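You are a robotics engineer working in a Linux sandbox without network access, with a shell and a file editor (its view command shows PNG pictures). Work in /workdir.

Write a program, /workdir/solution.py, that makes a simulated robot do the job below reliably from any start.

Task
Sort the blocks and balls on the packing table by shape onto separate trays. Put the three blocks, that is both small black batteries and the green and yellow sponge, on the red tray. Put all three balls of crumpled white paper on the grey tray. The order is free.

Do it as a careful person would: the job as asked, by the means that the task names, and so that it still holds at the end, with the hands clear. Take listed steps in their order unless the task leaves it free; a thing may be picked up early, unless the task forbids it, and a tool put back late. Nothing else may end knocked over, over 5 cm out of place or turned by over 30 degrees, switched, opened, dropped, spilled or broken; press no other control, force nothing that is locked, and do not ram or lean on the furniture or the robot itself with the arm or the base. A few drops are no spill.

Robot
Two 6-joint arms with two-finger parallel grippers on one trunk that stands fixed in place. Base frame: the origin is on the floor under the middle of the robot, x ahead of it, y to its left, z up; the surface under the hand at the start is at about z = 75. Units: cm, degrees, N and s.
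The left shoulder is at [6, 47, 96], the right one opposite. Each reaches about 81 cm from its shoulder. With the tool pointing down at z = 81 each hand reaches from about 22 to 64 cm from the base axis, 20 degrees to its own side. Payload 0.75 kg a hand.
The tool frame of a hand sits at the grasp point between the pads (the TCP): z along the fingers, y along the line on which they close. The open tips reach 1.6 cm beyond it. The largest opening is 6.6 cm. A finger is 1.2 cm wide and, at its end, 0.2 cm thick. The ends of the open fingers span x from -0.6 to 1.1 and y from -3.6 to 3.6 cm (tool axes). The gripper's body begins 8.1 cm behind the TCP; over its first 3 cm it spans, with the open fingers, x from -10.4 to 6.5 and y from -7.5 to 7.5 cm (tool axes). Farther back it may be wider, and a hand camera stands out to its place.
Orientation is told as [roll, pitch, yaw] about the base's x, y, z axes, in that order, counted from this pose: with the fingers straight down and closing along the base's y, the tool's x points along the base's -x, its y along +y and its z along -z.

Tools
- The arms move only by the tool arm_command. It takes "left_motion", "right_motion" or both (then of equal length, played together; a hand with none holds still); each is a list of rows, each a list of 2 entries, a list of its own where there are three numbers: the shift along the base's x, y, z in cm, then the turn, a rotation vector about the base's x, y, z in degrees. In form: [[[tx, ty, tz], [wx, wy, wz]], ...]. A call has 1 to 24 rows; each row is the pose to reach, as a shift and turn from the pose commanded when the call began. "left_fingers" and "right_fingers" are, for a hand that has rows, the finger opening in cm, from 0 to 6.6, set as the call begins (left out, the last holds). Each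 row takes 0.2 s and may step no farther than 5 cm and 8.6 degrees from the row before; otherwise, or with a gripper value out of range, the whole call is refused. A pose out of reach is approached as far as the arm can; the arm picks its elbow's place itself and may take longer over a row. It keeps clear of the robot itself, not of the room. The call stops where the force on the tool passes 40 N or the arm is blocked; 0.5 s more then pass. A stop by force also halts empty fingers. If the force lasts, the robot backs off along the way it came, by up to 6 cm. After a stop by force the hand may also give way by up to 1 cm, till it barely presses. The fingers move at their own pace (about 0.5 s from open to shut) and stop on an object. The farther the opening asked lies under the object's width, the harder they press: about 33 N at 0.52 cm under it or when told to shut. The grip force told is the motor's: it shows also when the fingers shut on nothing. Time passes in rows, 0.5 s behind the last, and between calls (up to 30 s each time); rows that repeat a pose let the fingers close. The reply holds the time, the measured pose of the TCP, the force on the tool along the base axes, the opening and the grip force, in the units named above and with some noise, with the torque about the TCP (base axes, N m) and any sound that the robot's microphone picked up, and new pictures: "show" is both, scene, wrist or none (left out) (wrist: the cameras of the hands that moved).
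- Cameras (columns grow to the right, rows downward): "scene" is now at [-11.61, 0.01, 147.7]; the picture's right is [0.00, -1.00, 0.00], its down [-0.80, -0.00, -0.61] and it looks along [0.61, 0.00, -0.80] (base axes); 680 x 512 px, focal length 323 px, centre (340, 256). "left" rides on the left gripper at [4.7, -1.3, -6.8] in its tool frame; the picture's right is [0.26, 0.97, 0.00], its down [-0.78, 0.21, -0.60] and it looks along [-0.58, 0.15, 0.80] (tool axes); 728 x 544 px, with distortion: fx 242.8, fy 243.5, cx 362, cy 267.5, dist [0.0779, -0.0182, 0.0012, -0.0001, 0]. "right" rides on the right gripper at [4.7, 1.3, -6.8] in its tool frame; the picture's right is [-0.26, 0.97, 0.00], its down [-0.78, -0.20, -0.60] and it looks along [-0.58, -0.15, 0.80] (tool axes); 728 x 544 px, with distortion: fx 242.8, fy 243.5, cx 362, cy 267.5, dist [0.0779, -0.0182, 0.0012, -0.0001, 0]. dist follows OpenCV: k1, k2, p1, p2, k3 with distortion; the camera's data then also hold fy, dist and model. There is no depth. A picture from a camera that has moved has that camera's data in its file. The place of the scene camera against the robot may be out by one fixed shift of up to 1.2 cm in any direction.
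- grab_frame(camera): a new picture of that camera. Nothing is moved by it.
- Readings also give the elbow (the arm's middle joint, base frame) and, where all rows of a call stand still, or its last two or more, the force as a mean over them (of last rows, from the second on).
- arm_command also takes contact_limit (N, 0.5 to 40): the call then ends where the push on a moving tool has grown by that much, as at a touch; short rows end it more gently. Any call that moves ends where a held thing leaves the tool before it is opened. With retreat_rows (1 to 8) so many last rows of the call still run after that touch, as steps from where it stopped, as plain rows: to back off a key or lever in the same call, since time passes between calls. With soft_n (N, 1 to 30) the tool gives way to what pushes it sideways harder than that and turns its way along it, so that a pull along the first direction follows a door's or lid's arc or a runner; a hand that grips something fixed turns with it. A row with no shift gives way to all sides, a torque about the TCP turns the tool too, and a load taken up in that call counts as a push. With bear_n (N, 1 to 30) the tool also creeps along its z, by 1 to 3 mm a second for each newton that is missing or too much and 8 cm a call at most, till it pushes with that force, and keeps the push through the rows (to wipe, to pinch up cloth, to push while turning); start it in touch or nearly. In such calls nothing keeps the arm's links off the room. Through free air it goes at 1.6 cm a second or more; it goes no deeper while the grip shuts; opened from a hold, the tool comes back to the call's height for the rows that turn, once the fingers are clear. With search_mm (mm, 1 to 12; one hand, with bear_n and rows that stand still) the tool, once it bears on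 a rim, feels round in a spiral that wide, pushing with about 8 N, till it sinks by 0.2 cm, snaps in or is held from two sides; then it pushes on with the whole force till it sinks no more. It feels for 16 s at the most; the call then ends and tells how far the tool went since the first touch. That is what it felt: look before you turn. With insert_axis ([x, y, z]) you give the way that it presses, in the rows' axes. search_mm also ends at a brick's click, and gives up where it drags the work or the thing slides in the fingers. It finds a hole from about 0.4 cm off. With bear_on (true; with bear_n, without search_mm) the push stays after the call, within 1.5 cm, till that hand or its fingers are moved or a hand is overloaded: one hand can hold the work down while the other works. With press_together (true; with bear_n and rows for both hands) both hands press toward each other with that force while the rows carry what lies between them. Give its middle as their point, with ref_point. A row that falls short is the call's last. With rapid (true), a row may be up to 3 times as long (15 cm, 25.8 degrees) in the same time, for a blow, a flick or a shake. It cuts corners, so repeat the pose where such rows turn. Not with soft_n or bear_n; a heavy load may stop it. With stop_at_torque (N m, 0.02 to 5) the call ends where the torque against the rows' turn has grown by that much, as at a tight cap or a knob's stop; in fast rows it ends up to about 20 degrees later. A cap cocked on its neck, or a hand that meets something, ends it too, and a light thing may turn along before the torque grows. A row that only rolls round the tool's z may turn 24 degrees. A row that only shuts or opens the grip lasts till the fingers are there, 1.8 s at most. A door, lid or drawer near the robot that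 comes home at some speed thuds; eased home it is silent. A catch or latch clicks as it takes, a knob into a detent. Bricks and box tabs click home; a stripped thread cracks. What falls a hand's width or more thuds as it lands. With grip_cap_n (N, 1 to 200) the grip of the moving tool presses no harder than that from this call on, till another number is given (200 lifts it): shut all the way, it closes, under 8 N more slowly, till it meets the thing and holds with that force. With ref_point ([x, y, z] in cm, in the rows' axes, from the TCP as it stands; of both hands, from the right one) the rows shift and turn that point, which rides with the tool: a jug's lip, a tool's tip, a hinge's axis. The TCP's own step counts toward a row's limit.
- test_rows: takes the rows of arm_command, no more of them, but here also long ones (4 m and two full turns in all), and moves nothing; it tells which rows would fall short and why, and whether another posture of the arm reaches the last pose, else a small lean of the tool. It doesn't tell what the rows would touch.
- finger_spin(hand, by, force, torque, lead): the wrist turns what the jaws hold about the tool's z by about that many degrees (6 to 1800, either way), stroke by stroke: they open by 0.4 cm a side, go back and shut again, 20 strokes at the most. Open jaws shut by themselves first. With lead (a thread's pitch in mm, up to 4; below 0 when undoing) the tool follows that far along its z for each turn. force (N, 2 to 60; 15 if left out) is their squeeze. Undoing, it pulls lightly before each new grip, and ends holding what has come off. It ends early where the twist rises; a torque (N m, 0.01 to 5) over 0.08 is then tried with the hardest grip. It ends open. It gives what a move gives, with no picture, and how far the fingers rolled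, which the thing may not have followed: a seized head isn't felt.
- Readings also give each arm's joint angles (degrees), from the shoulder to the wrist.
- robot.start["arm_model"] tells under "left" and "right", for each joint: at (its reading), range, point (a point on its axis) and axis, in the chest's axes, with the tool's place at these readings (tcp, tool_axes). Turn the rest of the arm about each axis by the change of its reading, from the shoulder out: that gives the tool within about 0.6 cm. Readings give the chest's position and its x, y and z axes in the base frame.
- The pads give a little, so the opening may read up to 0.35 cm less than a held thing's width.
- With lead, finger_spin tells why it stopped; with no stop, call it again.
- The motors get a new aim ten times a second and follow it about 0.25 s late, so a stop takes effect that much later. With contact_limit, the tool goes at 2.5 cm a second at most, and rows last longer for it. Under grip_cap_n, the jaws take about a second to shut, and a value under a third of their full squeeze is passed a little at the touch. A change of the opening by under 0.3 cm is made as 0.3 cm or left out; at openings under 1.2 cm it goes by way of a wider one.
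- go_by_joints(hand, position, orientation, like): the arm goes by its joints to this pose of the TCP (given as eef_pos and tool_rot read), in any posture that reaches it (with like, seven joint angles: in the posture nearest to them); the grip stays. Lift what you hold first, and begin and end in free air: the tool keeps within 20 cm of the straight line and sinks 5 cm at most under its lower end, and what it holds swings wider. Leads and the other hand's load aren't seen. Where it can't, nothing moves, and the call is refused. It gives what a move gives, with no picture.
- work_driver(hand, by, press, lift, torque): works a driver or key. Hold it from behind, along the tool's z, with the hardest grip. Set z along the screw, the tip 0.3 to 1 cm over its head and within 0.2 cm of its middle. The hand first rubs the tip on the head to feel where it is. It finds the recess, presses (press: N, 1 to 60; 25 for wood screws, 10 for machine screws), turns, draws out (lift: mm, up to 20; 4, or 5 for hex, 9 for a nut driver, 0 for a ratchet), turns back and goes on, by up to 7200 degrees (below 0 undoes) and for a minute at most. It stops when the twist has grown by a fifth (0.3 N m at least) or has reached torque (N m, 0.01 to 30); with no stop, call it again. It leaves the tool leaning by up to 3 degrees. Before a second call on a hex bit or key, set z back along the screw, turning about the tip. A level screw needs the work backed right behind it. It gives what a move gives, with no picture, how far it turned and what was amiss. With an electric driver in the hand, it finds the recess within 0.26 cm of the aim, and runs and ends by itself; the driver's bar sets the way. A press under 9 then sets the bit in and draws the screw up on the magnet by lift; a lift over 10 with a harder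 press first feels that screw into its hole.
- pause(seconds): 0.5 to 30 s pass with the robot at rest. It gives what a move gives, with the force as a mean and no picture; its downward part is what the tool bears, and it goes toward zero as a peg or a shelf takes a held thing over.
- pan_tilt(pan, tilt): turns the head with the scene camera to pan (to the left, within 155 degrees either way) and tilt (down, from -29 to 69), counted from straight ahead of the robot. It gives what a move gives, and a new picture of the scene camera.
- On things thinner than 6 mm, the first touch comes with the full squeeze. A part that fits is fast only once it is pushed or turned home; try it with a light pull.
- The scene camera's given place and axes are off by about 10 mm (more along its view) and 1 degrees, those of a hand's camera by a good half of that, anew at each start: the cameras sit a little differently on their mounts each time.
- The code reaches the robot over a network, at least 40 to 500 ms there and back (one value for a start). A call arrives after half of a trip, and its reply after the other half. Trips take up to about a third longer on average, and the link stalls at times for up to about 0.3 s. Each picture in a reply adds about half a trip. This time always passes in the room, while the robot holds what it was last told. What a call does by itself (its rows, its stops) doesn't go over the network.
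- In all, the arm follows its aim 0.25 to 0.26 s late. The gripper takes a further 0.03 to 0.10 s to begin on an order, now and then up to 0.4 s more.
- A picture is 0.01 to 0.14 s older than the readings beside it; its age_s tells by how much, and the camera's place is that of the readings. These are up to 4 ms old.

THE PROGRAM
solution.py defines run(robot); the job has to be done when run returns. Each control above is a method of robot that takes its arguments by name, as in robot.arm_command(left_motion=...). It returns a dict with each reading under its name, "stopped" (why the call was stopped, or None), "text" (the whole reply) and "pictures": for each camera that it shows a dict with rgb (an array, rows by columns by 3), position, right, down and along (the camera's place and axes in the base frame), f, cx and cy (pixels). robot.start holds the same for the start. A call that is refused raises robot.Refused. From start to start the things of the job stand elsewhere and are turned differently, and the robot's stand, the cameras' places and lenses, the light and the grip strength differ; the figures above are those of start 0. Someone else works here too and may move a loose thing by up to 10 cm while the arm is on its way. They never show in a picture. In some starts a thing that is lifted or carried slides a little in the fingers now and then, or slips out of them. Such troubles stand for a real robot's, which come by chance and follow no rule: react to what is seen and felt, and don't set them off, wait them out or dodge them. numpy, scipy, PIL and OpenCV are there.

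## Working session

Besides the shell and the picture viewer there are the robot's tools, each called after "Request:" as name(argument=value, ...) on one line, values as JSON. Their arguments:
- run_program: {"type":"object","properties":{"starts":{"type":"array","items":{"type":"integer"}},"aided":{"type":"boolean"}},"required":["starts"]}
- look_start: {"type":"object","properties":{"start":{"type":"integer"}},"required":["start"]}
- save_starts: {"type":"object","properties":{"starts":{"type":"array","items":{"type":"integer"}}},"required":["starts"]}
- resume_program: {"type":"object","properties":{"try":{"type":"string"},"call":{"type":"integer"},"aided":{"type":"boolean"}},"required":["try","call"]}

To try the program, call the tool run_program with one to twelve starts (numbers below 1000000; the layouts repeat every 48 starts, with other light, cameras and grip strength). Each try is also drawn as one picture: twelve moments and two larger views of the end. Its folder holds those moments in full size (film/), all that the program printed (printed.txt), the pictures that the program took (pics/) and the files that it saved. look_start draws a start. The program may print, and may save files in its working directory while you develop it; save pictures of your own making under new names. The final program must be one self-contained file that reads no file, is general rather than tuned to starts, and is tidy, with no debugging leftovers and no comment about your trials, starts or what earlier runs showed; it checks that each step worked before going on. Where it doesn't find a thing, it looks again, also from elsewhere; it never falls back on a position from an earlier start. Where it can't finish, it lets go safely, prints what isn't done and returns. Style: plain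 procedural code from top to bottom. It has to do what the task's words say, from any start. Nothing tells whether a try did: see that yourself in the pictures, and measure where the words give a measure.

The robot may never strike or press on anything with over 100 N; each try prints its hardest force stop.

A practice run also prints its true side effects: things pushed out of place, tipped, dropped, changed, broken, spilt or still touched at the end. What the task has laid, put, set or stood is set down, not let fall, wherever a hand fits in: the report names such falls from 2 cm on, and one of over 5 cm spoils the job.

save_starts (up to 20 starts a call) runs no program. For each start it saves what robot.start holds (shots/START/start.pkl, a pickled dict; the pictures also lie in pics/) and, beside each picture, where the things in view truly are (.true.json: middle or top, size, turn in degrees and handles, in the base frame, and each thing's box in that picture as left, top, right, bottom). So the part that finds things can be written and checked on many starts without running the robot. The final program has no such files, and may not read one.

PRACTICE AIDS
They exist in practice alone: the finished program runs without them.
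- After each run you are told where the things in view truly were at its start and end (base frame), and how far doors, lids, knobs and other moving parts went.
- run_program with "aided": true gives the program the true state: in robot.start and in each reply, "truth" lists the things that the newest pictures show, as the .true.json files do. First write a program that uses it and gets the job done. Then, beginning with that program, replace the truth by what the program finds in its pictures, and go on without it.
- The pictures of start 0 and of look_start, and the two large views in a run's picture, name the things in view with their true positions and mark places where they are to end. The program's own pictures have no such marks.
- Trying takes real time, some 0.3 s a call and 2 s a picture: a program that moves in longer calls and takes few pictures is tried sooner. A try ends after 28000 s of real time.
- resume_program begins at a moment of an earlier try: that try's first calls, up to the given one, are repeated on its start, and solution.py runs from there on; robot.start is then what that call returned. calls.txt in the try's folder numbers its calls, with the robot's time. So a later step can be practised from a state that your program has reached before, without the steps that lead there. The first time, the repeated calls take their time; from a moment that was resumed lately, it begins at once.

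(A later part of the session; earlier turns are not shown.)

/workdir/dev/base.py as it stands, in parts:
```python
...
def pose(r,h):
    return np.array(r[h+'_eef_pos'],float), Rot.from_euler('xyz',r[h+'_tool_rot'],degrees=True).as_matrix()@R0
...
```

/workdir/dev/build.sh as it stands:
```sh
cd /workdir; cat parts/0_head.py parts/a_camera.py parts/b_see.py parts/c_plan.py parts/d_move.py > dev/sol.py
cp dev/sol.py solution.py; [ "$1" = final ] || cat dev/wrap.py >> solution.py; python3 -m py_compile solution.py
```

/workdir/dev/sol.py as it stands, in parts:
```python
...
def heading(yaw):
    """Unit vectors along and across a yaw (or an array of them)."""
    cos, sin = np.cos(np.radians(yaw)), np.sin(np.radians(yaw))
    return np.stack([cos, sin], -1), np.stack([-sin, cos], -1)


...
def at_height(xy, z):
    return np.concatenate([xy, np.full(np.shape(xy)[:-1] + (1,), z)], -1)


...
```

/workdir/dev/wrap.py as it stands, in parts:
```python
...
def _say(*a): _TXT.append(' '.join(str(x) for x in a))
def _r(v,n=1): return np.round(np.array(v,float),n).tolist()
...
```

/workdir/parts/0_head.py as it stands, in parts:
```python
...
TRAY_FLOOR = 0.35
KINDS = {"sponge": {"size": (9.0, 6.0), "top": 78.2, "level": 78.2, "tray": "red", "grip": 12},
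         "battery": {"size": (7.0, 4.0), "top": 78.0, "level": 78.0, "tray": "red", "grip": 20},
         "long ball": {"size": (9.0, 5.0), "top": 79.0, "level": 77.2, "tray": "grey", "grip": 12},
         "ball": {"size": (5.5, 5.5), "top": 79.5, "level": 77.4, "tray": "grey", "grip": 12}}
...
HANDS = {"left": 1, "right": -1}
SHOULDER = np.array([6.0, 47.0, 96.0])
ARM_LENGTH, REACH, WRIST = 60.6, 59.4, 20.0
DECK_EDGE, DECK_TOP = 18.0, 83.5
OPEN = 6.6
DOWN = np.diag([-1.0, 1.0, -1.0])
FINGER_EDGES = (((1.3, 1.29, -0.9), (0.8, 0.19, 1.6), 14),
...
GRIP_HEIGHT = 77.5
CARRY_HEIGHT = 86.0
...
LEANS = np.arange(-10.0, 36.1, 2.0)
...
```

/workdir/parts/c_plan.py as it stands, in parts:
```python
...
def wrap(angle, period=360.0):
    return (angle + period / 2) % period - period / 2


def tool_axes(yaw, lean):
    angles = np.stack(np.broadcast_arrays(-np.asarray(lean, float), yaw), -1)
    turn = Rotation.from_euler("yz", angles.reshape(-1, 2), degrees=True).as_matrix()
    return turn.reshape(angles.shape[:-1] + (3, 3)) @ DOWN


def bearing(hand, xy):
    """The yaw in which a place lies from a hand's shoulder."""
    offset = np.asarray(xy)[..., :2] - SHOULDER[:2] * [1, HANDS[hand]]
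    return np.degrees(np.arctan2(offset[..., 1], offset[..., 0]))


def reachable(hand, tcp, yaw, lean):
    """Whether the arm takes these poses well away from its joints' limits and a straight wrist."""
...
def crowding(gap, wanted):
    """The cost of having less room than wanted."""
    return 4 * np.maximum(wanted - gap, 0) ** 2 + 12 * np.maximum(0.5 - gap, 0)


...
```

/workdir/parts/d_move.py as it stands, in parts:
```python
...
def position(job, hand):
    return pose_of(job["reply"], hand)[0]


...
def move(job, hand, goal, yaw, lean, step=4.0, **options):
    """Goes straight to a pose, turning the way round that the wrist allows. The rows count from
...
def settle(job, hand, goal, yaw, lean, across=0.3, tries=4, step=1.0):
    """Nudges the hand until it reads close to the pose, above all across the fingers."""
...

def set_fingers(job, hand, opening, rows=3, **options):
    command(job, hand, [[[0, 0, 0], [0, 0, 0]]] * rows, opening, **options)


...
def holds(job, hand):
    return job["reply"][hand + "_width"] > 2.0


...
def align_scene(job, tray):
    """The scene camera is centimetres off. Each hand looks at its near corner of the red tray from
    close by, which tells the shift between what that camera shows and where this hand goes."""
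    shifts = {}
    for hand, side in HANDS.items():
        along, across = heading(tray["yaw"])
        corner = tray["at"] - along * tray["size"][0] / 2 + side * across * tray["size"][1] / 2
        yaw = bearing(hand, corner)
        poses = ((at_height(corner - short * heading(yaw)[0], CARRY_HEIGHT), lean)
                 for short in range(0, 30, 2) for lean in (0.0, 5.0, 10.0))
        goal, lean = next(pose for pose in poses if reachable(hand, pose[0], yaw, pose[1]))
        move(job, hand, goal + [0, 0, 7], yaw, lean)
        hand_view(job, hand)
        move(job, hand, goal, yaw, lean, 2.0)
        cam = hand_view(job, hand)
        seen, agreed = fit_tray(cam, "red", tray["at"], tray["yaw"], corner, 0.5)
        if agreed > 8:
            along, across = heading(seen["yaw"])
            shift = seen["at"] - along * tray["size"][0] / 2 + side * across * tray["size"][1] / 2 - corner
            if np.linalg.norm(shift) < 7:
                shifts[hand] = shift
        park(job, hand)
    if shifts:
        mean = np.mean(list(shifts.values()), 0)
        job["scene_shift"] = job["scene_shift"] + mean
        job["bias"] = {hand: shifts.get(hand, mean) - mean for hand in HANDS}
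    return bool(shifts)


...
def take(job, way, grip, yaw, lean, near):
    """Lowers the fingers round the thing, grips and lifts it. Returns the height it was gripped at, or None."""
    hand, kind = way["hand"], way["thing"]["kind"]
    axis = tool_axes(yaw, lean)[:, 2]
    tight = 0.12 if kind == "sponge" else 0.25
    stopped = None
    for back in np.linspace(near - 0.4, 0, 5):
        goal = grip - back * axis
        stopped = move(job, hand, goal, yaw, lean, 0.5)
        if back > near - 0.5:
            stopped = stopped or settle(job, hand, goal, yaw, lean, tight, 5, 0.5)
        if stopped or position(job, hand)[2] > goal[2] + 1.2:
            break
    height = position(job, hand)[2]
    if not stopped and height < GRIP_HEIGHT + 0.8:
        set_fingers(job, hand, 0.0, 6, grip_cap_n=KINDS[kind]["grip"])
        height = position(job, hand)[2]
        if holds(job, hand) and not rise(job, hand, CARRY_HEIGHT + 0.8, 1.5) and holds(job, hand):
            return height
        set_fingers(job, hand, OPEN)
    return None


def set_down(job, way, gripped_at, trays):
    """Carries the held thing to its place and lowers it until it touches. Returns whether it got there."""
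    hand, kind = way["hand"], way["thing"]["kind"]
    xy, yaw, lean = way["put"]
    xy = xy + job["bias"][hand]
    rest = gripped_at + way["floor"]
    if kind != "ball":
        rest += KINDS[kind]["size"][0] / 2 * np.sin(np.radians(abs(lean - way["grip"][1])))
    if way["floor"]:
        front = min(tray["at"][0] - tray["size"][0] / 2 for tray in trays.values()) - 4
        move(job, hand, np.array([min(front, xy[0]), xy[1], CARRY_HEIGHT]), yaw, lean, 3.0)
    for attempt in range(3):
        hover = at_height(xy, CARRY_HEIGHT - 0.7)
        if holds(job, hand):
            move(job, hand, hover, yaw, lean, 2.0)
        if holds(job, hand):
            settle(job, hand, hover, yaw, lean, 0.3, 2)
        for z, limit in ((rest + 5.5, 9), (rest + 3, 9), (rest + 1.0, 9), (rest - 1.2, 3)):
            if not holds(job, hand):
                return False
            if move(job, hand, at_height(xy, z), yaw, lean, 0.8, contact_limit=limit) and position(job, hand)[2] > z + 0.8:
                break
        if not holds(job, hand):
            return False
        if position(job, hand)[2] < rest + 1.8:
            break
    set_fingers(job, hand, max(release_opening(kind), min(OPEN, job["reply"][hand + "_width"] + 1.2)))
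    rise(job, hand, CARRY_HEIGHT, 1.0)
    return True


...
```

```bash
cd /workdir; cat parts/a_camera.py parts/b_see.py parts/c_plan.py
```

```text
# ---------------------------------------------------------------- cameras

def camera_of(picture, mount=np.zeros(6)):
    """A picture with its lens and pose. mount corrects the pose: a shift in cm
    and a turn in degrees, both along the camera's own axes."""
    axes = np.array([picture["right"], picture["down"], picture["along"]], float)
    fx, fy = picture["f"], picture.get("fy", picture["f"])
    return {"rgb": picture["rgb"],
            "lens": np.array([[fx, 0, picture["cx"]], [0, fy, picture["cy"]], [0, 0, 1.0]]),
            "dist": np.array(picture.get("dist", np.zeros(5)), float),
            "at": np.array(picture["position"], float) + mount[:3] @ axes,
            "axes": Rotation.from_rotvec(mount[3:], degrees=True).as_matrix() @ axes}


def project(cam, points):
    """Pixels of points (..., 3); far outside the picture for those out of view."""
    local = (np.asarray(points, float) - cam["at"]) @ cam["axes"].T
    depth = np.maximum(local[..., 2], 1e-3)
    x, y = local[..., 0] / depth, local[..., 1] / depth
    r2 = x * x + y * y
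    k1, k2, p1, p2 = cam["dist"][:4]
    gain = 1 + k1 * r2 + k2 * r2 * r2
    bent = np.stack([x * gain + 2 * p1 * x * y + p2 * (r2 + 2 * x * x),
                     y * gain + 2 * p2 * x * y + p1 * (r2 + 2 * y * y)], -1)
    pixels = bent * np.diag(cam["lens"])[:2] + cam["lens"][:2, 2]
    return np.where((r2 < 3.4)[..., None], pixels, -1000.0)


def back_project(cam, pixels, z):
    """Where the rays through the pixels (n, 2) meet the level plane at height z."""
    flat = cv2.undistortPoints(np.array(pixels, float).reshape(-1, 1, 2), cam["lens"], cam["dist"])
    rays = np.c_[flat[:, 0], np.ones(len(flat))] @ cam["axes"]
    return cam["at"] + rays * (z - cam["at"][2]) / np.minimum(rays[:, 2:], -0.05)


def sample(image, pixels):
    return ndimage.map_coordinates(image, [pixels[..., 1], pixels[..., 0]], order=1, mode="nearest")


def find_edges(image, pixels, normals, reach):
    """The steepest rise of the image along each normal, and how much it rises there."""
    steps = np.arange(-reach - 1, reach + 1.01, 0.25)
    profile = sample(image, pixels[:, None] + normals[:, None] * steps[:, None])
    rise = profile[:, 8:] - profile[:, :-8]
    return pixels + normals * steps[4:-4][rise.argmax(1)][:, None], rise.max(1)


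def finger_outline(cam, tcp, axes):
    """Pixels and outward normals along the outline of the open fingers' ends."""
    pixels, normals = [], []
    for side in (1, -1):
        for start, end, count in FINGER_EDGES:
            line = np.linspace(start, end, count + 2)[1:-1] + [0, OPEN / 2, 0]
            seen = project(cam, tcp + (line * [1, side, 1]) @ axes.T)
            along = np.gradient(seen, axis=0)
            along /= np.linalg.norm(along, axis=1, keepdims=True) + 1e-9
            pixels.append(seen)
            normals.append(-side * np.c_[along[:, 1], -along[:, 0]])
    return np.vstack(pixels), np.vstack(normals)


def fit_mount(picture, tcp, axes, brightness):
    """How a hand's camera really sits on the hand, from the dark fingers in its pictures.
    Returns the correction and the share of the outline that agrees with it."""
    def outline(mount):
        return finger_outline(camera_of(picture, mount), tcp, axes)

    def contrast(mount):
        pixels, normals = outline(mount)
        step = sample(brightness, pixels + 5 * normals) - sample(brightness, pixels - 5 * normals)
        return np.clip(step, -1, 0.6).sum()

    across = np.arange(-1.8, 1.81, 0.15)
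    mount = max((np.array([x, y, z, 0, 0, 0]) for x in across for y in across
                 for z in (-1.2, -0.6, 0, 0.6, 1.2)), key=contrast)
    for reach in (10, 6, 3):
        pixels, normals = outline(mount)
        edges, _ = find_edges(brightness, pixels, normals, reach)
        fit = least_squares(lambda m: np.r_[((outline(m)[0] - edges) * normals).sum(1), m],
                            mount, loss="cauchy", f_scale=0.8)
        mount = fit.x
    return mount, np.mean(np.abs(fit.fun[:-6]) < 1.0)


# ---------------------------------------------------------------- seeing

def heading(yaw):
    """Unit vectors along and across a yaw (or an array of them)."""
    cos, sin = np.cos(np.radians(yaw)), np.sin(np.radians(yaw))
    return np.stack([cos, sin], -1), np.stack([-sin, cos], -1)


def box_distance(points, middle, yaw, size):
    """Signed distance of points (..., 2) from a rectangle."""
    along, across = heading(yaw)
    offset = points - middle
    out = np.stack([np.abs((offset * along).sum(-1)) - size[0] / 2,
                    np.abs((offset * across).sum(-1)) - size[1] / 2], -1)
    return np.linalg.norm(np.maximum(out, 0), axis=-1) + np.minimum(out.max(-1), 0)


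def box_corners(middle, yaw, size, heights):
    along, across = heading(yaw)
    return np.array([[*(middle + i * size[0] / 2 * along + j * size[1] / 2 * across), z]
                     for i in (-1, 1) for j in (-1, 1) for z in heights])


def grid(x0, x1, y0, y1, cell):
    return np.stack(np.meshgrid(np.arange(x0, x1, cell), np.arange(y0, y1, cell), indexing="ij"), -1)


def at_height(xy, z):
    return np.concatenate([xy, np.full(np.shape(xy)[:-1] + (1,), z)], -1)


def disc(radius):
    return cv2.getStructuringElement(cv2.MORPH_ELLIPSE, (2 * int(round(radius)) + 1,) * 2)


def morph(mask, operation, kernel):
    return cv2.morphologyEx(mask.astype(np.uint8), operation, kernel) > 0


def top_view(cam, image, cells, z):
    """The image as it falls on the cells at height z; zero where they are out of view."""
    pixels = project(cam, at_height(cells, z)).astype(np.float32)
    return cv2.remap(image.astype(np.float32), pixels, None, cv2.INTER_LINEAR)


def add_colours(cam, blur, clear=None):
    """Adds to a camera its clear pixels and three log-colour planes, counted from the wood of
    the table so that light and colour cast drop out: warm (red against blue), green and light."""
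    rgb = cv2.GaussianBlur(cam["rgb"].astype(np.float32), (0, 0), blur) + 4
    red, green, blue = np.log(rgb).transpose(2, 0, 1)
    colours = np.dstack([red - blue, green - (red + blue) / 2, np.log(rgb.mean(2))])
    cam["clear"] = np.ones(red.shape, bool) if clear is None else clear
    table = grid(22, 62, -55, 45, 0.5)
    seen = top_view(cam, colours, table, TABLE)[top_view(cam, cam["clear"], table, TABLE) > 0.99]
    wood = seen[(seen[:, 0] > 0.25) & (np.abs(seen[:, 1] - 0.1) < 0.14)]
    cam["colours"] = colours - (np.median(wood, 0) if len(wood) > 30 else [0.56, 0.11, 4.4])
    return cam


def tray_colour(colours, name):
    warm, green, light = np.moveaxis(colours, -1, 0)
    if name == "red":
        return (green < -0.23) & (warm > -0.1)
    return (warm < -0.45) & (warm > -0.75) & (np.abs(green + 0.08) < 0.07) & (light > -0.7)


def fit_tray(cam, name, middle, yaw, near=None, yaw_weight=0.0):
    """Moves a tray's model onto the outline of its colour; with near, only within 11 cm of there.
    Returns the tray and how many cm of outline agree with it."""
    size, rim = TRAYS[name]["size"], TRAYS[name]["rim"]
    cell = 0.2
    cells = grid(middle[0] - 26, middle[0] + 26, middle[1] - 22, middle[1] + 22, cell)
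    mask = tray_colour(top_view(cam, cam["colours"], cells, rim), name)
    mask = ndimage.binary_fill_holes(morph(mask, cv2.MORPH_OPEN, disc(2)))
    edge = mask & ~morph(mask, cv2.MORPH_ERODE, disc(1))
    edge &= morph(top_view(cam, cam["clear"], cells, rim) > 0.99, cv2.MORPH_ERODE, disc(4))
    if near is not None:
        edge &= np.linalg.norm(cells - near, axis=-1) < 11
    points = cells[edge]
    if len(points) < 30:
        return None, 0.0
    shrink = (cam["at"][2] - rim) / (cam["at"][2] - TABLE)

    def misfit(pose):
        top = box_corners(pose[:2], pose[2], size, [rim])[:, :2]
        both = np.vstack([top, cam["at"][:2] + (top - cam["at"][:2]) * shrink])
        hull = both[cv2.convexHull(both.astype(np.float32), returnPoints=False)[:, 0]]
        sides = np.roll(hull, -1, 0) - hull
        normals = sides[:, ::-1] * [1, -1] / np.linalg.norm(sides, axis=1, keepdims=True)
        gap = ((points[:, None] - hull) * normals).sum(2).max(1) + cell / 2
        if name == "grey":  # Its outer wall mirrors the wood in some light and not in other.
            gap = np.maximum(gap, np.minimum(box_distance(points, pose[:2], pose[2], size), 0))
        return np.r_[gap, yaw_weight * (pose[2] - yaw)]

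    pose = np.r_[middle, yaw]
    for softness in (1.5, 0.5, 0.25):
        fit = least_squares(misfit, pose, loss="cauchy", f_scale=softness, x_scale=[1, 1, 4])
        pose = fit.x
    tray = {"name": name, "at": pose[:2], "yaw": pose[2], **TRAYS[name]}
    return tray, cell * np.sum(np.abs(fit.fun[:-1]) < 0.6)


def find_tray(cam, name):
    """The patch of a tray's colour and size that stands out best from what lies around it."""
    cell = 0.5
    cells = grid(15, 105, -65, 65, cell)
    mask = tray_colour(top_view(cam, cam["colours"], cells, TRAYS[name]["rim"]), name)
    size = np.array(TRAYS[name]["size"]) / cell
    inside = ndimage.uniform_filter(mask.astype(float), size.astype(int))
    around = ndimage.uniform_filter(mask.astype(float), (size + 8).astype(int))
    score = inside * size.prod() * 2.5 - around * (size + 8).prod() * 1.5
    best = np.unravel_index(score.argmax(), score.shape)
    if inside[best] < 0.5:
        return None
    tray, agreed = fit_tray(cam, name, cells[best], 0.0)
    return tray if agreed > 30 else None


def separate(mask, cell):
    """The blobs of a mask, with those that touch at a waist taken apart."""
    labels, count = ndimage.label(mask)
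    for label in range(1, count + 1):
        blob = labels == label
        if blob.sum() * cell ** 2 < 6:
            continue
        depth = ndimage.distance_transform_edt(blob) * cell
        for waist in (0.8, 1.1, 1.4, 1.7, 2.0, 2.3):
            cores, number = ndimage.label(depth > waist)
            deep = [i for i in range(1, number + 1) if depth[cores == i].max() > max(waist + 0.3, 1.5)]
            if len(deep) > 1:
                nearest = np.argmin([ndimage.distance_transform_edt(cores != i) for i in deep], 0)
                yield from (blob & (nearest == i) for i in range(len(deep)))
                break
        else:
            yield blob


def measure(points):
    """Middle, yaw, length and width of a set of points, taken across its narrowest way."""
    hull = cv2.convexHull(points.astype(np.float32))[:, 0].astype(float)
    yaws = np.arange(-90, 90, 0.5)
    yaw = yaws[np.ptp(hull @ heading(yaws)[1].T, axis=0).argmin()]
    axes = np.array(heading(yaw))
    local = hull @ axes.T
    return (local.max(0) + local.min(0)) / 2 @ axes, yaw, *np.ptp(local, axis=0)


def describe(blob, cells, colours, clear, spongy, cam, level):
    """The thing that a blob of the top view shows, or None if it has the size of none."""
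    cell = cells[1, 0, 0] - cells[0, 0, 0]
    middle, yaw, length, width = measure(cells[blob])
    length, width = length + cell, width + cell
    area = blob.sum() * cell ** 2
    if not (20 if spongy else 9) < area < 85 or length > 12.5 or width > 9:
        return None
    warm = np.median(colours[morph(blob, cv2.MORPH_ERODE, disc(0.5 / cell)), 0])
    dark = np.percentile(colours[morph(blob, cv2.MORPH_DILATE, disc(1.0 / cell)) & clear, 2], 8)
    fill = area / (length * width)
    boxy = (-0.54 - warm) / 0.03 + (fill - 0.81) / 0.05 + np.clip(-1.0 - dark, -0.6, 0.6) / 0.4
    if spongy:
        kind = "sponge"
    elif boxy > 0:
        kind = "battery"
    else:
        kind = "long ball" if length > 7.2 and area > 27 else "ball"
    scale = (cam["at"][2] - KINDS[kind]["level"]) / (cam["at"][2] - level)
    rim = blob & ~morph(blob, cv2.MORPH_ERODE, disc(1))
    return {"kind": kind, "at": cam["at"][:2] + (middle - cam["at"][:2]) * scale, "yaw": yaw,
            "length": length * scale, "width": width * scale, "boxy": boxy, "area": area,
            "feat": (warm, fill, dark),
            "hidden": morph(~clear, cv2.MORPH_DILATE, disc(2))[rim].mean()}


def find_things(cam, cells, trays):
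    """The things that a camera shows within the cells."""
    cell, level = cells[1, 0, 0] - cells[0, 0, 0], 78.0
    colours = top_view(cam, cam["colours"], cells, level)
    warm, green, light = np.moveaxis(colours, -1, 0)
    clear = top_view(cam, cam["clear"], cells, level) > 0.99
    spongy = clear & (green > 0.15) & (warm < -0.3)
    plain = clear & (warm < -0.25) & ~spongy
    run = int(17 / cell) | 1
    for shape in ((1, run), (run, 1)):  # Long stretches are furniture.
        plain &= ~morph(plain | spongy, cv2.MORPH_OPEN, np.ones(shape, np.uint8))
    things = []
    for mask in (spongy, plain):
        solid = ndimage.binary_fill_holes(morph(mask, cv2.MORPH_CLOSE, disc(0.25 / cell)))
        for blob in separate(morph(solid, cv2.MORPH_OPEN, disc(0.6 / cell)), cell):
            things.append(describe(blob, cells, colours, clear, mask is spongy, cam, level))
    return [thing for thing in things if thing]


def find_overhangs(cam, tray):
    """Boxes round whatever reaches over the tray's rim from outside."""
    cell, z = 0.4, tray["rim"] + 0.8
    x, y = tray["at"]
    cells = grid(x - 24, x + 24, y - 22, y + 22, cell)
    warm, green, light = np.moveaxis(top_view(cam, cam["colours"], cells, z), -1, 0)
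    depth = -box_distance(cells, tray["at"], tray["yaw"], tray["size"])
    pale = (warm < -0.2) & (light > 0.3) & ~tray_colour(np.dstack([warm, green, light]), "grey")
    labels, count = ndimage.label(morph(pale & (depth > -4), cv2.MORPH_OPEN, disc(1)))
    boxes = []
    for blob in (labels == i for i in range(1, count + 1)):
        if depth[blob].max() > 0 and depth[blob].min() < -3 and blob.sum() * cell ** 2 > 40:
            middle, yaw, length, width = measure(cells[blob])
            boxes.append((middle, yaw, (length, width), z + 0.2))
    return boxes


# ---------------------------------------------------------------- planning
# A tool pose is a place, a yaw and a lean: leaning, the fingers point out along the yaw.

def wrap(angle, period=360.0):
    return (angle + period / 2) % period - period / 2


def tool_axes(yaw, lean):
    angles = np.stack(np.broadcast_arrays(-np.asarray(lean, float), yaw), -1)
    turn = Rotation.from_euler("yz", angles.reshape(-1, 2), degrees=True).as_matrix()
    return turn.reshape(angles.shape[:-1] + (3, 3)) @ DOWN


def bearing(hand, xy):
    """The yaw in which a place lies from a hand's shoulder."""
    offset = np.asarray(xy)[..., :2] - SHOULDER[:2] * [1, HANDS[hand]]
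    return np.degrees(np.arctan2(offset[..., 1], offset[..., 0]))


def reachable(hand, tcp, yaw, lean):
    """Whether the arm takes these poses well away from its joints' limits and a straight wrist."""
    wrist = tcp - WRIST * tool_axes(yaw, lean)[..., 2]
    offset = wrist - SHOULDER * [1, HANDS[hand], 1]
    span = np.linalg.norm(offset, axis=-1)
    forearm = np.degrees(np.arcsin(offset[..., 2] / span) - np.arccos(np.minimum(span / ARM_LENGTH, 1)))
    twist = wrap(yaw - bearing(hand, wrist))
    bend = 90 + forearm - lean * np.cos(np.radians(twist))
    return (span < REACH) & (span > 16) & (bend > 18) & (bend < 118) & (np.abs(twist) < 150)


def clearance(points, boxes):
    """The least distance of each set of points (..., n, 3) from the boxes, which stand on the table."""
    least = np.full(points.shape[:-2], 10.0)
    for middle, yaw, size, top in boxes:
        aside, above = box_distance(points[..., :2], middle, yaw, size), points[..., 2] - top
        gap = np.hypot(np.maximum(aside, 0), np.maximum(above, 0)) + np.minimum(np.maximum(aside, above), 0)
        least = np.minimum(least, gap.min(-1))
    return least


def crowding(gap, wanted):
    """The cost of having less room than wanted."""
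    return 4 * np.maximum(wanted - gap, 0) ** 2 + 12 * np.maximum(0.5 - gap, 0)


def finger_points(opening):
    return np.vstack([(FINGER + [0, opening / 2, 0]) * [1, side, 1] for side in (1, -1)])


def placed(points, tcp, yaw, lean):
    return tcp[:, None] + points @ np.swapaxes(tool_axes(yaw, lean), -1, -2)


def footprint(kind, xy, yaw):
    """Points round the foot of a thing at each of the places."""
    angles = np.radians(np.arange(0, 360, 45))
    ring = np.c_[np.cos(angles), np.sin(angles)]
    ring = (ring if "ball" in kind else ring.round()) * KINDS[kind]["size"] / 2
    along, across = heading(yaw)
    return at_height(xy[:, None] + ring[:, :1] * along[:, None] + ring[:, 1:] * across[:, None], TABLE + 1)


def release_opening(kind):
    return min(OPEN, KINDS[kind]["size"][1] + 1.2)


def thing_box(thing):
    return thing["at"], thing["yaw"], KINDS[thing["kind"]]["size"], KINDS[thing["kind"]]["top"]


def fixed_boxes(trays):
    """The robot's deck and arm bases, the trays' walls, and the stock that stands beside the trays."""
    boxes = [(np.array([DECK_EDGE - 20, 0]), 0.0, (40, 200), DECK_TOP)]
    boxes += [(SHOULDER[:2] * [1, side], 0.0, (17, 17), 100.0) for side in HANDS.values()]
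    for tray in trays.values():
        (length, width), (along, across) = tray["size"], heading(tray["yaw"])
        for side in (1, -1):
            boxes.append((tray["at"] + side * along * (length / 2 - 0.25), tray["yaw"], (0.5, width), tray["rim"]))
            boxes.append((tray["at"] + side * across * (width / 2 - 0.25), tray["yaw"], (length, 0.5), tray["rim"]))
    front = max(tray["at"][0] - tray["size"][0] / 2 for tray in trays.values()) + 5
    right = min(tray["at"][1] - tray["size"][1] / 2 for tray in trays.values())
    boxes.append((np.array([front + 20, right - 21]), 0.0, (40, 40), 81.0))
    return boxes


def grip_options(hand, thing, boxes):
    """For each lean, the best yaw to grip a thing with and its cost."""
    turns = np.arange(0, 360, 15 if thing["kind"] == "ball" else 180)
    yaw, lean = (a.ravel() for a in np.meshgrid(thing["yaw"] + turns, LEANS))
    tcp = np.tile(at_height(thing["at"], GRIP_HEIGHT), (len(yaw), 1))
    back = tcp - LOOK_BACK * tool_axes(yaw, lean)[..., 2]
    cost = (lean / 22) ** 2 + 0.6 * (wrap(yaw - bearing(hand, thing["at"])) / 120) ** 2
    cost += 0.15 * np.sin(np.radians(yaw - thing["yaw"])) ** 2
    cost += crowding(clearance(placed(finger_points(OPEN), tcp, yaw, lean), boxes), 1.1)
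    cost += crowding(np.minimum(*(clearance(placed(BODY, at, yaw, lean), boxes) for at in (tcp, back))), 1.8)
    for at in (tcp, back, at_height(tcp[:, :2], CARRY_HEIGHT)):
        cost[~reachable(hand, at, yaw, lean)] = np.inf
    cost, yaw = cost.reshape(len(LEANS), -1), yaw.reshape(len(LEANS), -1)
    return cost.min(1), yaw[np.arange(len(LEANS)), cost.argmin(1)]


def put_options(hand, kind, spots, turns, boxes, room):
    """The ways to set a thing down on the spots, each with the least lean that reaches it.
    Returns places, yaws, leans and costs."""
    xy, yaw = np.repeat(spots, len(turns), 0), np.tile(np.array(turns, float), len(spots))
    gap = clearance(footprint(kind, xy, yaw), boxes)
    xy, yaw, gap = xy[gap > 0.4], yaw[gap > 0.4], gap[gap > 0.4]
    lean = np.full(len(xy), np.nan)
    for option in LEANS[LEANS >= 0]:
        todo = np.flatnonzero(np.isnan(lean))
        if len(todo):
            lean[todo[reachable(hand, at_height(xy[todo], CARRY_HEIGHT), yaw[todo], option)]] = option
    xy, yaw, lean, gap = (a[np.isfinite(lean)] for a in (xy, yaw, lean, gap))
    if not len(xy):
        return xy, yaw, lean, gap
    tcp = at_height(xy, GRIP_HEIGHT + TRAY_FLOOR)
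    cost = (lean / 22) ** 2 + (lean / 32) ** 8 + crowding(gap, room) * 0.6
    cost += 0.3 * (wrap(yaw - bearing(hand, xy)) / 90) ** 2
    cost += crowding(clearance(placed(finger_points(release_opening(kind)), tcp, yaw, lean), boxes), 1.2) * 0.6
    cost += crowding(clearance(placed(BODY, tcp, yaw, lean), boxes), 1.3)
    return xy, yaw, lean, cost


def match_leans(kind, grip_cost, put_lean):
    """A thing comes down tilted by the change of the lean. For each put, the cheapest grip."""
    tilt = np.abs(put_lean[:, None] - LEANS)
    scale, most = (40, 40) if kind == "ball" else (11, 16)
    cost = np.where(tilt <= most, grip_cost + (tilt / scale) ** 2, np.inf)
    return cost.min(1), cost.argmin(1)


def transfers(thing, tray, boxes, puts):
    """The cheapest ways for a thing into its tray, about one for each spot. Where "via" is set,
    the thing has to be laid out for the hand first."""
    kind = thing["kind"]
    grips = {hand: grip_options(hand, thing, boxes) for hand in HANDS}
    via = min(HANDS, key=lambda hand: grips[hand][0].min())
    best = {}
    for hand, (grip_cost, grip_yaw) in grips.items():
        xy, yaw, lean, cost = puts[hand, kind]
        if not len(xy):
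            continue
        direct, index = match_leans(kind, grip_cost, lean)
        relayed = match_leans(kind, (LEANS / 22) ** 2, lean)[0] + grips[via][0].min() + RELAY_COST
        relayed += 3 * RELAY_COST * thing.get("relayed", 0)
        total = cost + np.minimum(direct, relayed)
        for i in np.argsort(total)[:np.sum(total < TOO_COSTLY)]:
            key = (hand, *np.round(xy[i] / 1.5), round(yaw[i] / 40))
            best.setdefault(key, {"thing": thing, "hand": hand, "cost": total[i],
                                  "via": via if relayed[i] < direct[i] else None,
                                  "grip": (grip_yaw[index[i]], LEANS[index[i]]),
                                  "put": (xy[i], yaw[i], lean[i]), "floor": TRAY_FLOOR})
    return sorted(best.values(), key=lambda way: way["cost"])[:220]


def hindrance(first, second):
    """The cost of how near each of the first ways' thing and fingers come to each of the second's thing."""
    (xy, yaw, lean), (other_xy, other_yaw, _) = (map(np.array, zip(*(way["put"] for way in ways)))
                                                 for ways in (first, second))
    kind, size = first[0]["thing"]["kind"], KINDS[second[0]["thing"]["kind"]]["size"]
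    fingers = finger_points(release_opening(kind))
    fingers = placed(fingers[fingers[:, 2] > -1], at_height(xy, GRIP_HEIGHT), yaw, lean)
    feet = np.concatenate([footprint(kind, xy, yaw), at_height(xy, TABLE)[:, None]], 1)
    gaps = [box_distance(points[:, None, :, :2], other_xy[:, None], other_yaw[:, None], size).min(-1)
            for points in (feet, fingers)]
    return 0.3 * crowding(gaps[0], 1.8) + 0.3 * crowding(gaps[1], 1.2)


def share_tray(options):
    """One way for each thing, such that all of them fit the tray together at the least cost."""
    count = len(options)
    total = np.zeros([1] * count, np.float32)
    for i, ways in enumerate(options):
        costs = np.array([way["cost"] for way in ways], np.float32)
        total = total + np.expand_dims(costs, [k for k in range(count) if k != i])
    for i, j in itertools.combinations(range(count), 2):
        pair = (hindrance(options[i], options[j]) + hindrance(options[j], options[i]).T).astype(np.float32)
        total += np.expand_dims(pair, [k for k in range(count) if k not in (i, j)])
    return [ways[i] for ways, i in zip(options, np.unravel_index(total.argmin(), total.shape))]


def relay(way, boxes):
    """A transfer that lays the thing on free table, lined up for the hand that takes it on."""
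    thing, giver, taker = way["thing"], way["via"], way["hand"]
    spots = grid(27, 43, -24, 25, 1.5).reshape(-1, 2)
    spots = spots[reachable(taker, at_height(spots, CARRY_HEIGHT), bearing(taker, spots), 8.0)]
    xy, yaw, lean, cost = put_options(giver, thing["kind"], spots, np.arange(-180, 180, 15), boxes, 3.0)
    if not len(xy):
        return None
    grip_cost, grip_yaw = grip_options(giver, thing, boxes)
    direct, index = match_leans(thing["kind"], grip_cost, lean)
    askew = wrap(yaw - bearing(taker, xy), 180)
    next_tcp, next_lean = at_height(xy, GRIP_HEIGHT), max(way["put"][2] - 6, 0.0)
    cost = cost + direct + (askew / 30) ** 2
    cost += crowding(clearance(placed(BODY, next_tcp, bearing(taker, xy) + askew, next_lean), boxes), 2.5)
    i = cost.argmin()
    if cost[i] > TOO_COSTLY:
        return None
    return {"thing": thing, "hand": giver, "cost": cost[i], "via": giver,
            "grip": (grip_yaw[index[i]], LEANS[index[i]]), "put": (xy[i], yaw[i], lean[i]), "floor": 0.0}


def plan(todo, done, trays, fixed):
    """The next transfer, or None."""
    def boxes_without(thing):
        return fixed + [thing_box(other) for other in todo + done if other is not thing]

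    chosen = []
    for name, tray in trays.items():
        things = [thing for thing in todo if KINDS[thing["kind"]]["tray"] == name][:PER_TRAY]
        along, across = heading(tray["yaw"])
        local = grid(-tray["size"][0] / 2 + 3, 5, -tray["size"][1] / 2 + 3, tray["size"][1] / 2 - 2.9, 0.7)
        spots = (tray["at"] + local[..., :1] * along + local[..., 1:] * across).reshape(-1, 2)
        boxes = fixed + [thing_box(other) for other in done]
        puts = {(hand, kind): put_options(hand, kind, spots, tray["yaw"] - side * np.arange(-15, 91, 15), boxes, 2.2)
                for hand, side in HANDS.items() for kind in {thing["kind"] for thing in things}}
        options = [transfers(thing, tray, boxes_without(thing), puts) for thing in things]
        if any(options):
            chosen += share_tray([ways for ways in options if ways])
    for way in sorted(chosen, key=lambda way: (way["thing"].get("failed", 0), way["via"] is not None, way["cost"])):
        way = relay(way, boxes_without(way["thing"])) if way["via"] else way
        if way:
            return way
    return None
```

View /workdir/runs/007_start2/film.png

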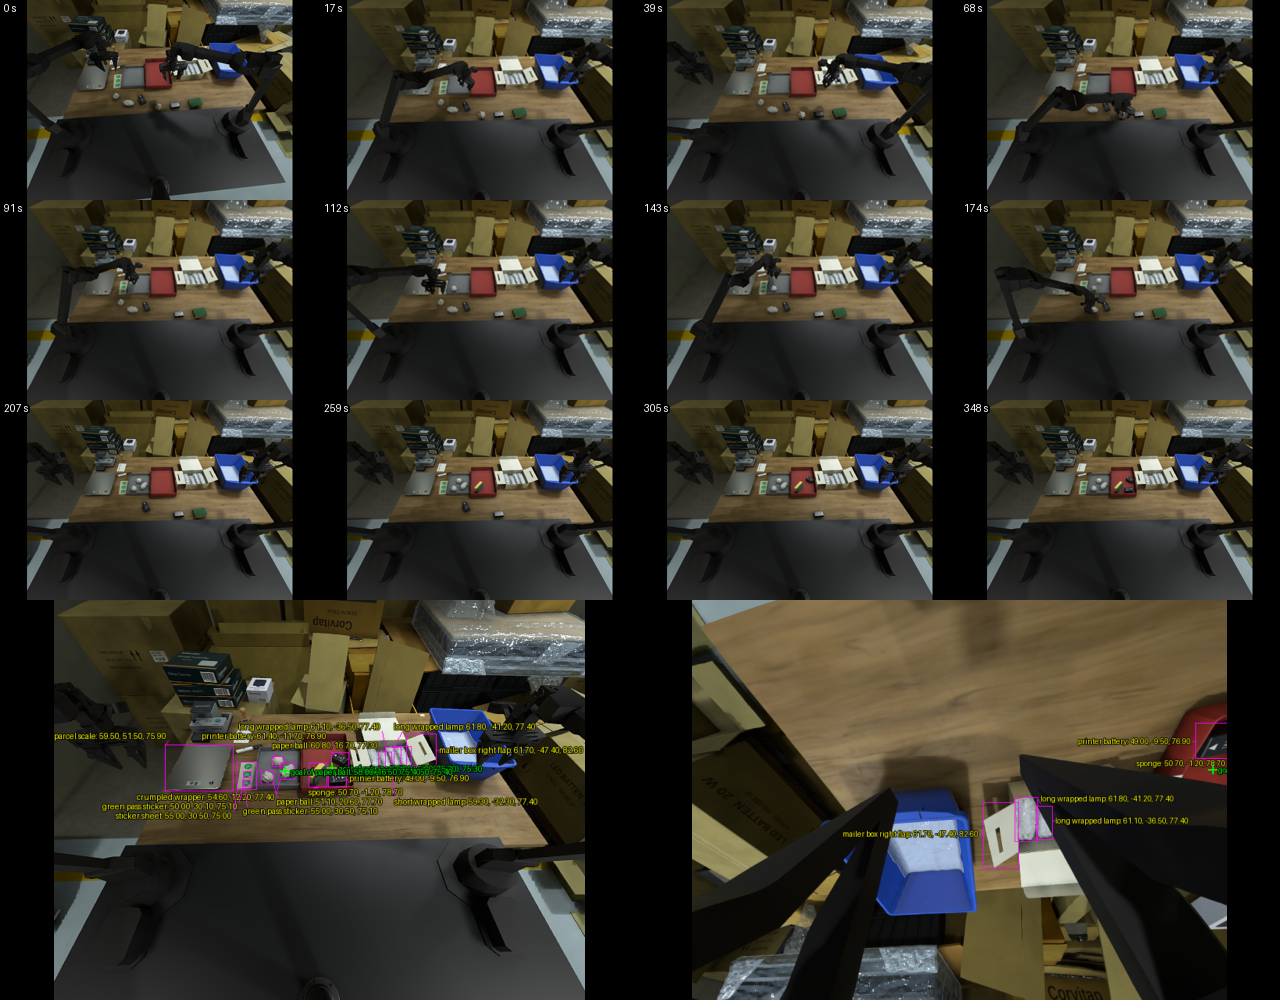

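```bash
cd /workdir; cat dev/t4.py; python3 - <<'E'
import re
p='parts/c_plan.py'; s=open(p).read()
a=s.index('def tool_axes'); b=s.index('def bearing')
s=s[:a]+'''def tool_axes(yaw, lean):
    """The tool's axes as the columns of a matrix (or of an array of them)."""
    yaw, lean = np.broadcast_arrays(yaw, np.radians(lean))
    along, across = (at_height(axis, 0.0) for axis in heading(yaw))
    fingers = np.sin(lean)[..., None] * along - np.cos(lean)[..., None] * UP
    return np.stack([np.cross(across, fingers), across, fingers], -1)


'''+s[b:]
a=s.index('def reachable'); b=s.index('def clearance')
s=s[:a]+'''def strain(hand, tcp, yaw, lean):
    """The cost of poses to the arm, infinite near its joints' limits. A stretched arm costs, as the
    friction in its elbow then reads as a force large enough to stop it."""
    wrist = tcp - WRIST * tool_axes(yaw, lean)[..., 2]
    offset = wrist - SHOULDER * [1, HANDS[hand], 1]
    span = np.linalg.norm(offset, axis=-1)
    forearm = np.degrees(np.arcsin(offset[..., 2] / span) - np.arccos(np.minimum(span / ARM_LENGTH, 1)))
    twist = wrap(yaw - bearing(hand, wrist))
    bend = 90 + forearm - lean * np.cos(np.radians(twist))
    fits = (span < REACH) & (span > 16) & (bend > 18) & (bend < 118) & (np.abs(twist) < 150)
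    return np.where(fits, (np.maximum(span - EASY_REACH, 0) / 1.5) ** 2, np.inf)


'''+s[b:]
s=s.replace('''    for at in (tcp, back, at_height(tcp[:, :2], CARRY_HEIGHT)):
        cost[~reachable(hand, at, yaw, lean)] = np.inf
''','''    cost += np.max([strain(hand, at, yaw, lean) for at in (tcp, back, at_height(tcp[:, :2], CARRY_HEIGHT))], 0)
''')
a=s.index('    lean = np.full(len(xy), np.nan)'); b=s.index('    cost += 0.3 * (wrap(yaw - bearing(hand, xy))')
s=s[:a]+'''    leans = LEANS[LEANS >= 0]
    cost = strain(hand, at_height(xy, CARRY_HEIGHT)[:, None], yaw[:, None], leans) + (leans / 22) ** 2 + (leans / 32) ** 8
    lean, cost = leans[cost.argmin(1)], cost.min(1)
    xy, yaw, lean, gap, cost = (a[np.isfinite(cost)] for a in (xy, yaw, lean, gap, cost))
    tcp = at_height(xy, GRIP_HEIGHT + TRAY_FLOOR)
    cost += crowding(gap, room) * 0.6
'''+s[b:]
s=s.replace("each with the least lean that reaches it","each with the lean that suits it best")
s=s.replace("spots[reachable(taker, at_height(spots, CARRY_HEIGHT), bearing(taker, spots), 8.0)]","spots[strain(taker, at_height(spots, CARRY_HEIGHT), bearing(taker, spots), 8.0) == 0]")
open(p,'w').write(s)
p='parts/0_head.py'; s=open(p).read()
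s=s.replace("ARM_LENGTH, REACH, WRIST = 60.6, 59.4, 20.0","ARM_LENGTH, REACH, EASY_REACH, WRIST = 60.6, 59.0, 56.3, 20.0")
s=s.replace("DOWN = np.diag","UP = np.array([0.0, 0.0, 1.0])\nDOWN = np.diag")
s=s.replace('"tray": "red", "grip": 12}','"tray": "red", "grip": 7}').replace('"tray": "grey", "grip": 12}','"tray": "grey", "grip": 10}')
open(p,'w').write(s)
p='parts/d_move.py'; s=open(p).read()
s=s.replace("if reachable(hand, pose[0], yaw, pose[1]))","if strain(hand, pose[0], yaw, pose[1]) < 0.5)")
s=s.replace('_width"] > 2.0','_width"] > 1.0')
s=s.replace('''def set_fingers(''','''def sink(job, hand, goal, yaw, lean, way=UP):
    """Lowers the hand along a way to the goal, a centimetre at a time, unless something bears it.
    Friction hides a touch in the force alone, so a hand that stalls tells it. Returns the height left."""
    moving, held = False, holds(job, hand)
    for _ in range(16):
        left = position(job, hand)[2] - goal[2]
        if left < 0.25 or holds(job, hand) != held:
            break
        asked = min(left, 1.0)
        move(job, hand, goal + (left - asked) * way / way[2], yaw, lean, 0.5)
        stalled = left - (position(job, hand)[2] - goal[2]) < 0.45 * asked
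        if job["reply"][hand + "_wrist_force"][2] > (11 if stalled and moving else 20):
            break
        moving = moving or not stalled
    return position(job, hand)[2] - goal[2]


def set_fingers(''')
a=s.index('    stopped = None\n    for back in np.linspace'); b=s.index('        set_fingers(job, hand, 0.0, 6')
s=s[:a]+'''    settle(job, hand, grip - (near - 0.4) * axis, yaw, lean, tight, 5, 0.5)
    if sink(job, hand, grip, yaw, lean, -axis) < 0.8:
'''+s[b:]
a=s.index('    for attempt in range(3):\n        hover'); b=s.index('    set_fingers(job, hand, max(release')
s=s[:a]+'''        dev_look(job, hand, "stage")
    hover = at_height(xy, CARRY_HEIGHT - 0.7)
    if holds(job, hand):
        move(job, hand, hover, yaw, lean, 2.0)
        dev_look(job, hand, "hover")
    if holds(job, hand):
        sink(job, hand, at_height(xy, gripped_at + way["floor"] - 0.3), yaw, lean)
        dev_look(job, hand, "down")
    if not holds(job, hand):
        return False
'''+s[b:]
s=s.replace('''    rest = gripped_at + way["floor"]
    if kind != "ball":
        rest += KINDS[kind]["size"][0] / 2 * np.sin(np.radians(abs(lean - way["grip"][1])))
''','')
s+='''

def dev_look(job, hand, tag):
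    r = job["robot"].grab_frame(camera=hand)
    t = position(job, hand)
    near = sorted((x for x in r.get("truth", []) if "middle" in x), key=lambda x: np.linalg.norm(np.array(x["middle"]) - t))[:1]
    _say("LOOK", tag, [(x.get("name"), _r(np.array(x["middle"]) - t, 2), x["middle"][2]) for x in near])
'''
open(p,'w').write(s)
E
python3 - <<'E'
import pickle
L=pickle.load(open('/workdir/runs/007_start2/log.pkl','rb'))
print(L[24][2].keys()); print(L[24][2]['truth'][:2] if isinstance(L[24][2]['truth'],list) else L[24][2]['truth'])
for i in (42,77,107): print(L[i][2]['text'])
E
```

```text
import sys,json,pickle,time; sys.path.insert(0,'dev')
for f in ('0_head','a_camera','b_see','c_plan'): exec(open(f'parts/{f}.py').read())
np.set_printoptions(suppress=True,linewidth=200)
def layout(s):
    T=json.load(open(f'shots/{s}/pics/000_scene.true.json'))['things']; trays={};todo=[]
    for t in T:
        n=t['name']
        if 'top' in t and 'tray' in n: trays[n[:-5]]=dict(name=n[:-5],at=np.array(t['top'][:2]),yaw=wrap(t['yaw']+90,180),**TRAYS[n[:-5]])
        k={'printer battery':'battery','sponge':'sponge','paper ball':'ball','crumpled wrapper':'long ball'}.get(n)
        if k: todo.append(dict(kind=k,at=np.array(t['centre'][:2]),yaw=measure(np.array(t['corners'])[:,:2])[1] if k=='sponge' else t['yaw']+90*(k=='battery')))
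    g=trays['grey']['at']
    return trays,todo,[(np.array([g[0]+2.7,g[1]-37.2]),0.,(17,7),81.)]
if __name__=='__main__':
  for s in map(int,sys.argv[1:]):
    trays,todo,flap=layout(s); done=[]; fixed=fixed_boxes(trays)+flap; o=[]; t0=time.time()
    for i in range(12):
        if not todo: break
        w=plan(todo,done,trays,fixed)
        if not w: o.append('STUCK'); break
        th=w['thing']; todo=[t for t in todo if t is not th]; new=dict(kind=th['kind'],at=w['put'][0],yaw=w['put'][1])
        g=clearance(footprint(th['kind'],new['at'][None],np.array([new['yaw']])),fixed+[thing_box(t) for t in done])[0]
        o.append(f"{th['kind'][:3]}{w['hand'][0].upper()}{'*' if w['via'] else ''} {w['grip'][1]:.0f}>{w['put'][2]:.0f} c{w['cost']:.1f} g{g:.1f}")
        if w['via']: new['relayed']=th.get('relayed',0)+1; todo.append(new)
        else: done.append(new)
    print(s,' | '.join(o),f'{time.time()-t0:.0f}s',flush=True)
dict_keys(['stopped', 'text', 'taken', 'truth', 'pictures'])
[{'name': 'printer battery', 'centre': [25.5, -15.3, 76.5], 'size': [4.0, 7.0, 3.0], 'yaw': -175.0, 'tilt': 0, 'foot_top_z': [75.0, 78.0]}, {'name': 'red tray', 'top': [60.0, -5.0, 75.3], 'size': [21.0, 33.0], 'yaw': -90.0}]
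clock: 84.5
left_eef_pos: [51.12, 20.37, 79.63]
left_tool_rot: [0.0, 1.2, -45.3]
left_wrist_force: [-3.8, 2.5, -2.9]
left_wrist_torque: [-0.24, -0.19, 0.01]
left_width: 3.86
left_grasp_force: 9.7
left_joint angles: [30.7, 46.0, 0.0, 69.6, -0.3, 65.6, -14.6]
left_elbow: [28.1, 33.91, 112.59]
right_eef_pos: [32.96, -52.18, 103.8]
right_tool_rot: [0.0, -0.9, 0.2]
right_wrist_force: [2.9, -0.8, 2.3]
right_wrist_torque: [0.02, 0.38, -0.04]
right_width: 6.59
right_grasp_force: 0.0
right_joint angles: [-11.0, -16.3, 0.0, 111.4, 0.2, 84.1, -11.2]
right_elbow: [3.3, -46.51, 126.49]
left joints allow a turn about the tool's z of: [160.0, -190.0]
chest position: [-0.0, -0.0, 95.99]
chest axes: [[1.0, 0.0, 0.0], [0.0, 1.0, 0.0], [0.0, 0.0, 1.0]]
head pan, tilt: [0.0, 53.9]
stopped in row 2 (left hand): the force on the tool changed by as much as was asked; the commanded pose now lies on the row's line, as far along as the tool got
clock: 142.9
left_eef_pos: [59.54, 19.49, 82.74]
left_tool_rot: [-0.1, -3.2, -29.7]
left_wrist_force: [-11.0, 5.7, -1.9]
left_wrist_torque: [-0.03, -0.32, -0.01]
left_width: 3.35
left_grasp_force: 9.8
left_joint angles: [27.1, 61.3, 0.0, 33.5, 0.2, 82.0, -2.7]
left_elbow: [32.0, 33.7, 105.19]
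right_eef_pos: [32.98, -52.16, 103.77]
right_tool_rot: [0.0, -1.1, 0.2]
right_wrist_force: [0.7, -0.5, 0.4]
right_wrist_torque: [-0.02, 0.02, -0.02]
right_width: 6.59
right_grasp_force: 0.0
right_joint angles: [-11.0, -16.4, 0.0, 111.6, 0.2, 83.8, -11.3]
right_elbow: [3.3, -46.51, 126.49]
left joints allow a turn about the tool's z of: [170.0, -170.0]
chest position: [-0.0, -0.0, 95.99]
chest axes: [[1.0, 0.0, 0.0], [0.0, 1.0, 0.0], [0.0, 0.0, 1.0]]
head pan, tilt: [0.0, 53.9]
stops so far: 1, the hardest at 40 N
stopped in row 3 (left hand): the force on the tool passed its limit at 40 N (the readings are from after the stop); the commanded pose is now the measured one
clock: 195.1
left_eef_pos: [54.57, 11.87, 83.34]
left_tool_rot: [0.2, -2.6, -30.2]
left_wrist_force: [14.9, -10.9, 2.8]
left_wrist_torque: [0.12, 0.28, 0.0]
left_width: 3.6
left_grasp_force: 9.7
left_joint angles: [36.1, 61.0, 0.0, 32.9, -0.5, 83.6, 5.9]
left_elbow: [29.51, 29.9, 105.31]
right_eef_pos: [32.98, -52.15, 103.79]
right_tool_rot: [0.0, -1.2, 0.3]
right_wrist_force: [0.9, 0.8, -0.3]
right_wrist_torque: [0.02, -0.01, -0.01]
right_width: 6.59
right_grasp_force: 0.0
right_joint angles: [-11.0, -16.5, 0.0, 111.6, 0.2, 83.8, -11.3]
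right_elbow: [3.3, -46.51, 126.49]
left joints allow a turn about the tool's z of: [180.0, -170.0]
chest position: [-0.0, -0.0, 95.99]
chest axes: [[1.0, 0.0, 0.0], [0.0, 1.0, 0.0], [0.0, 0.0, 1.0]]
head pan, tilt: [0.0, 53.9]
stops so far: 2, the hardest at 40 N
stopped in row 2 (left hand): the force on the tool passed its limit at 40 N (the readings are from after the stop); the commanded pose is now the measured one
```

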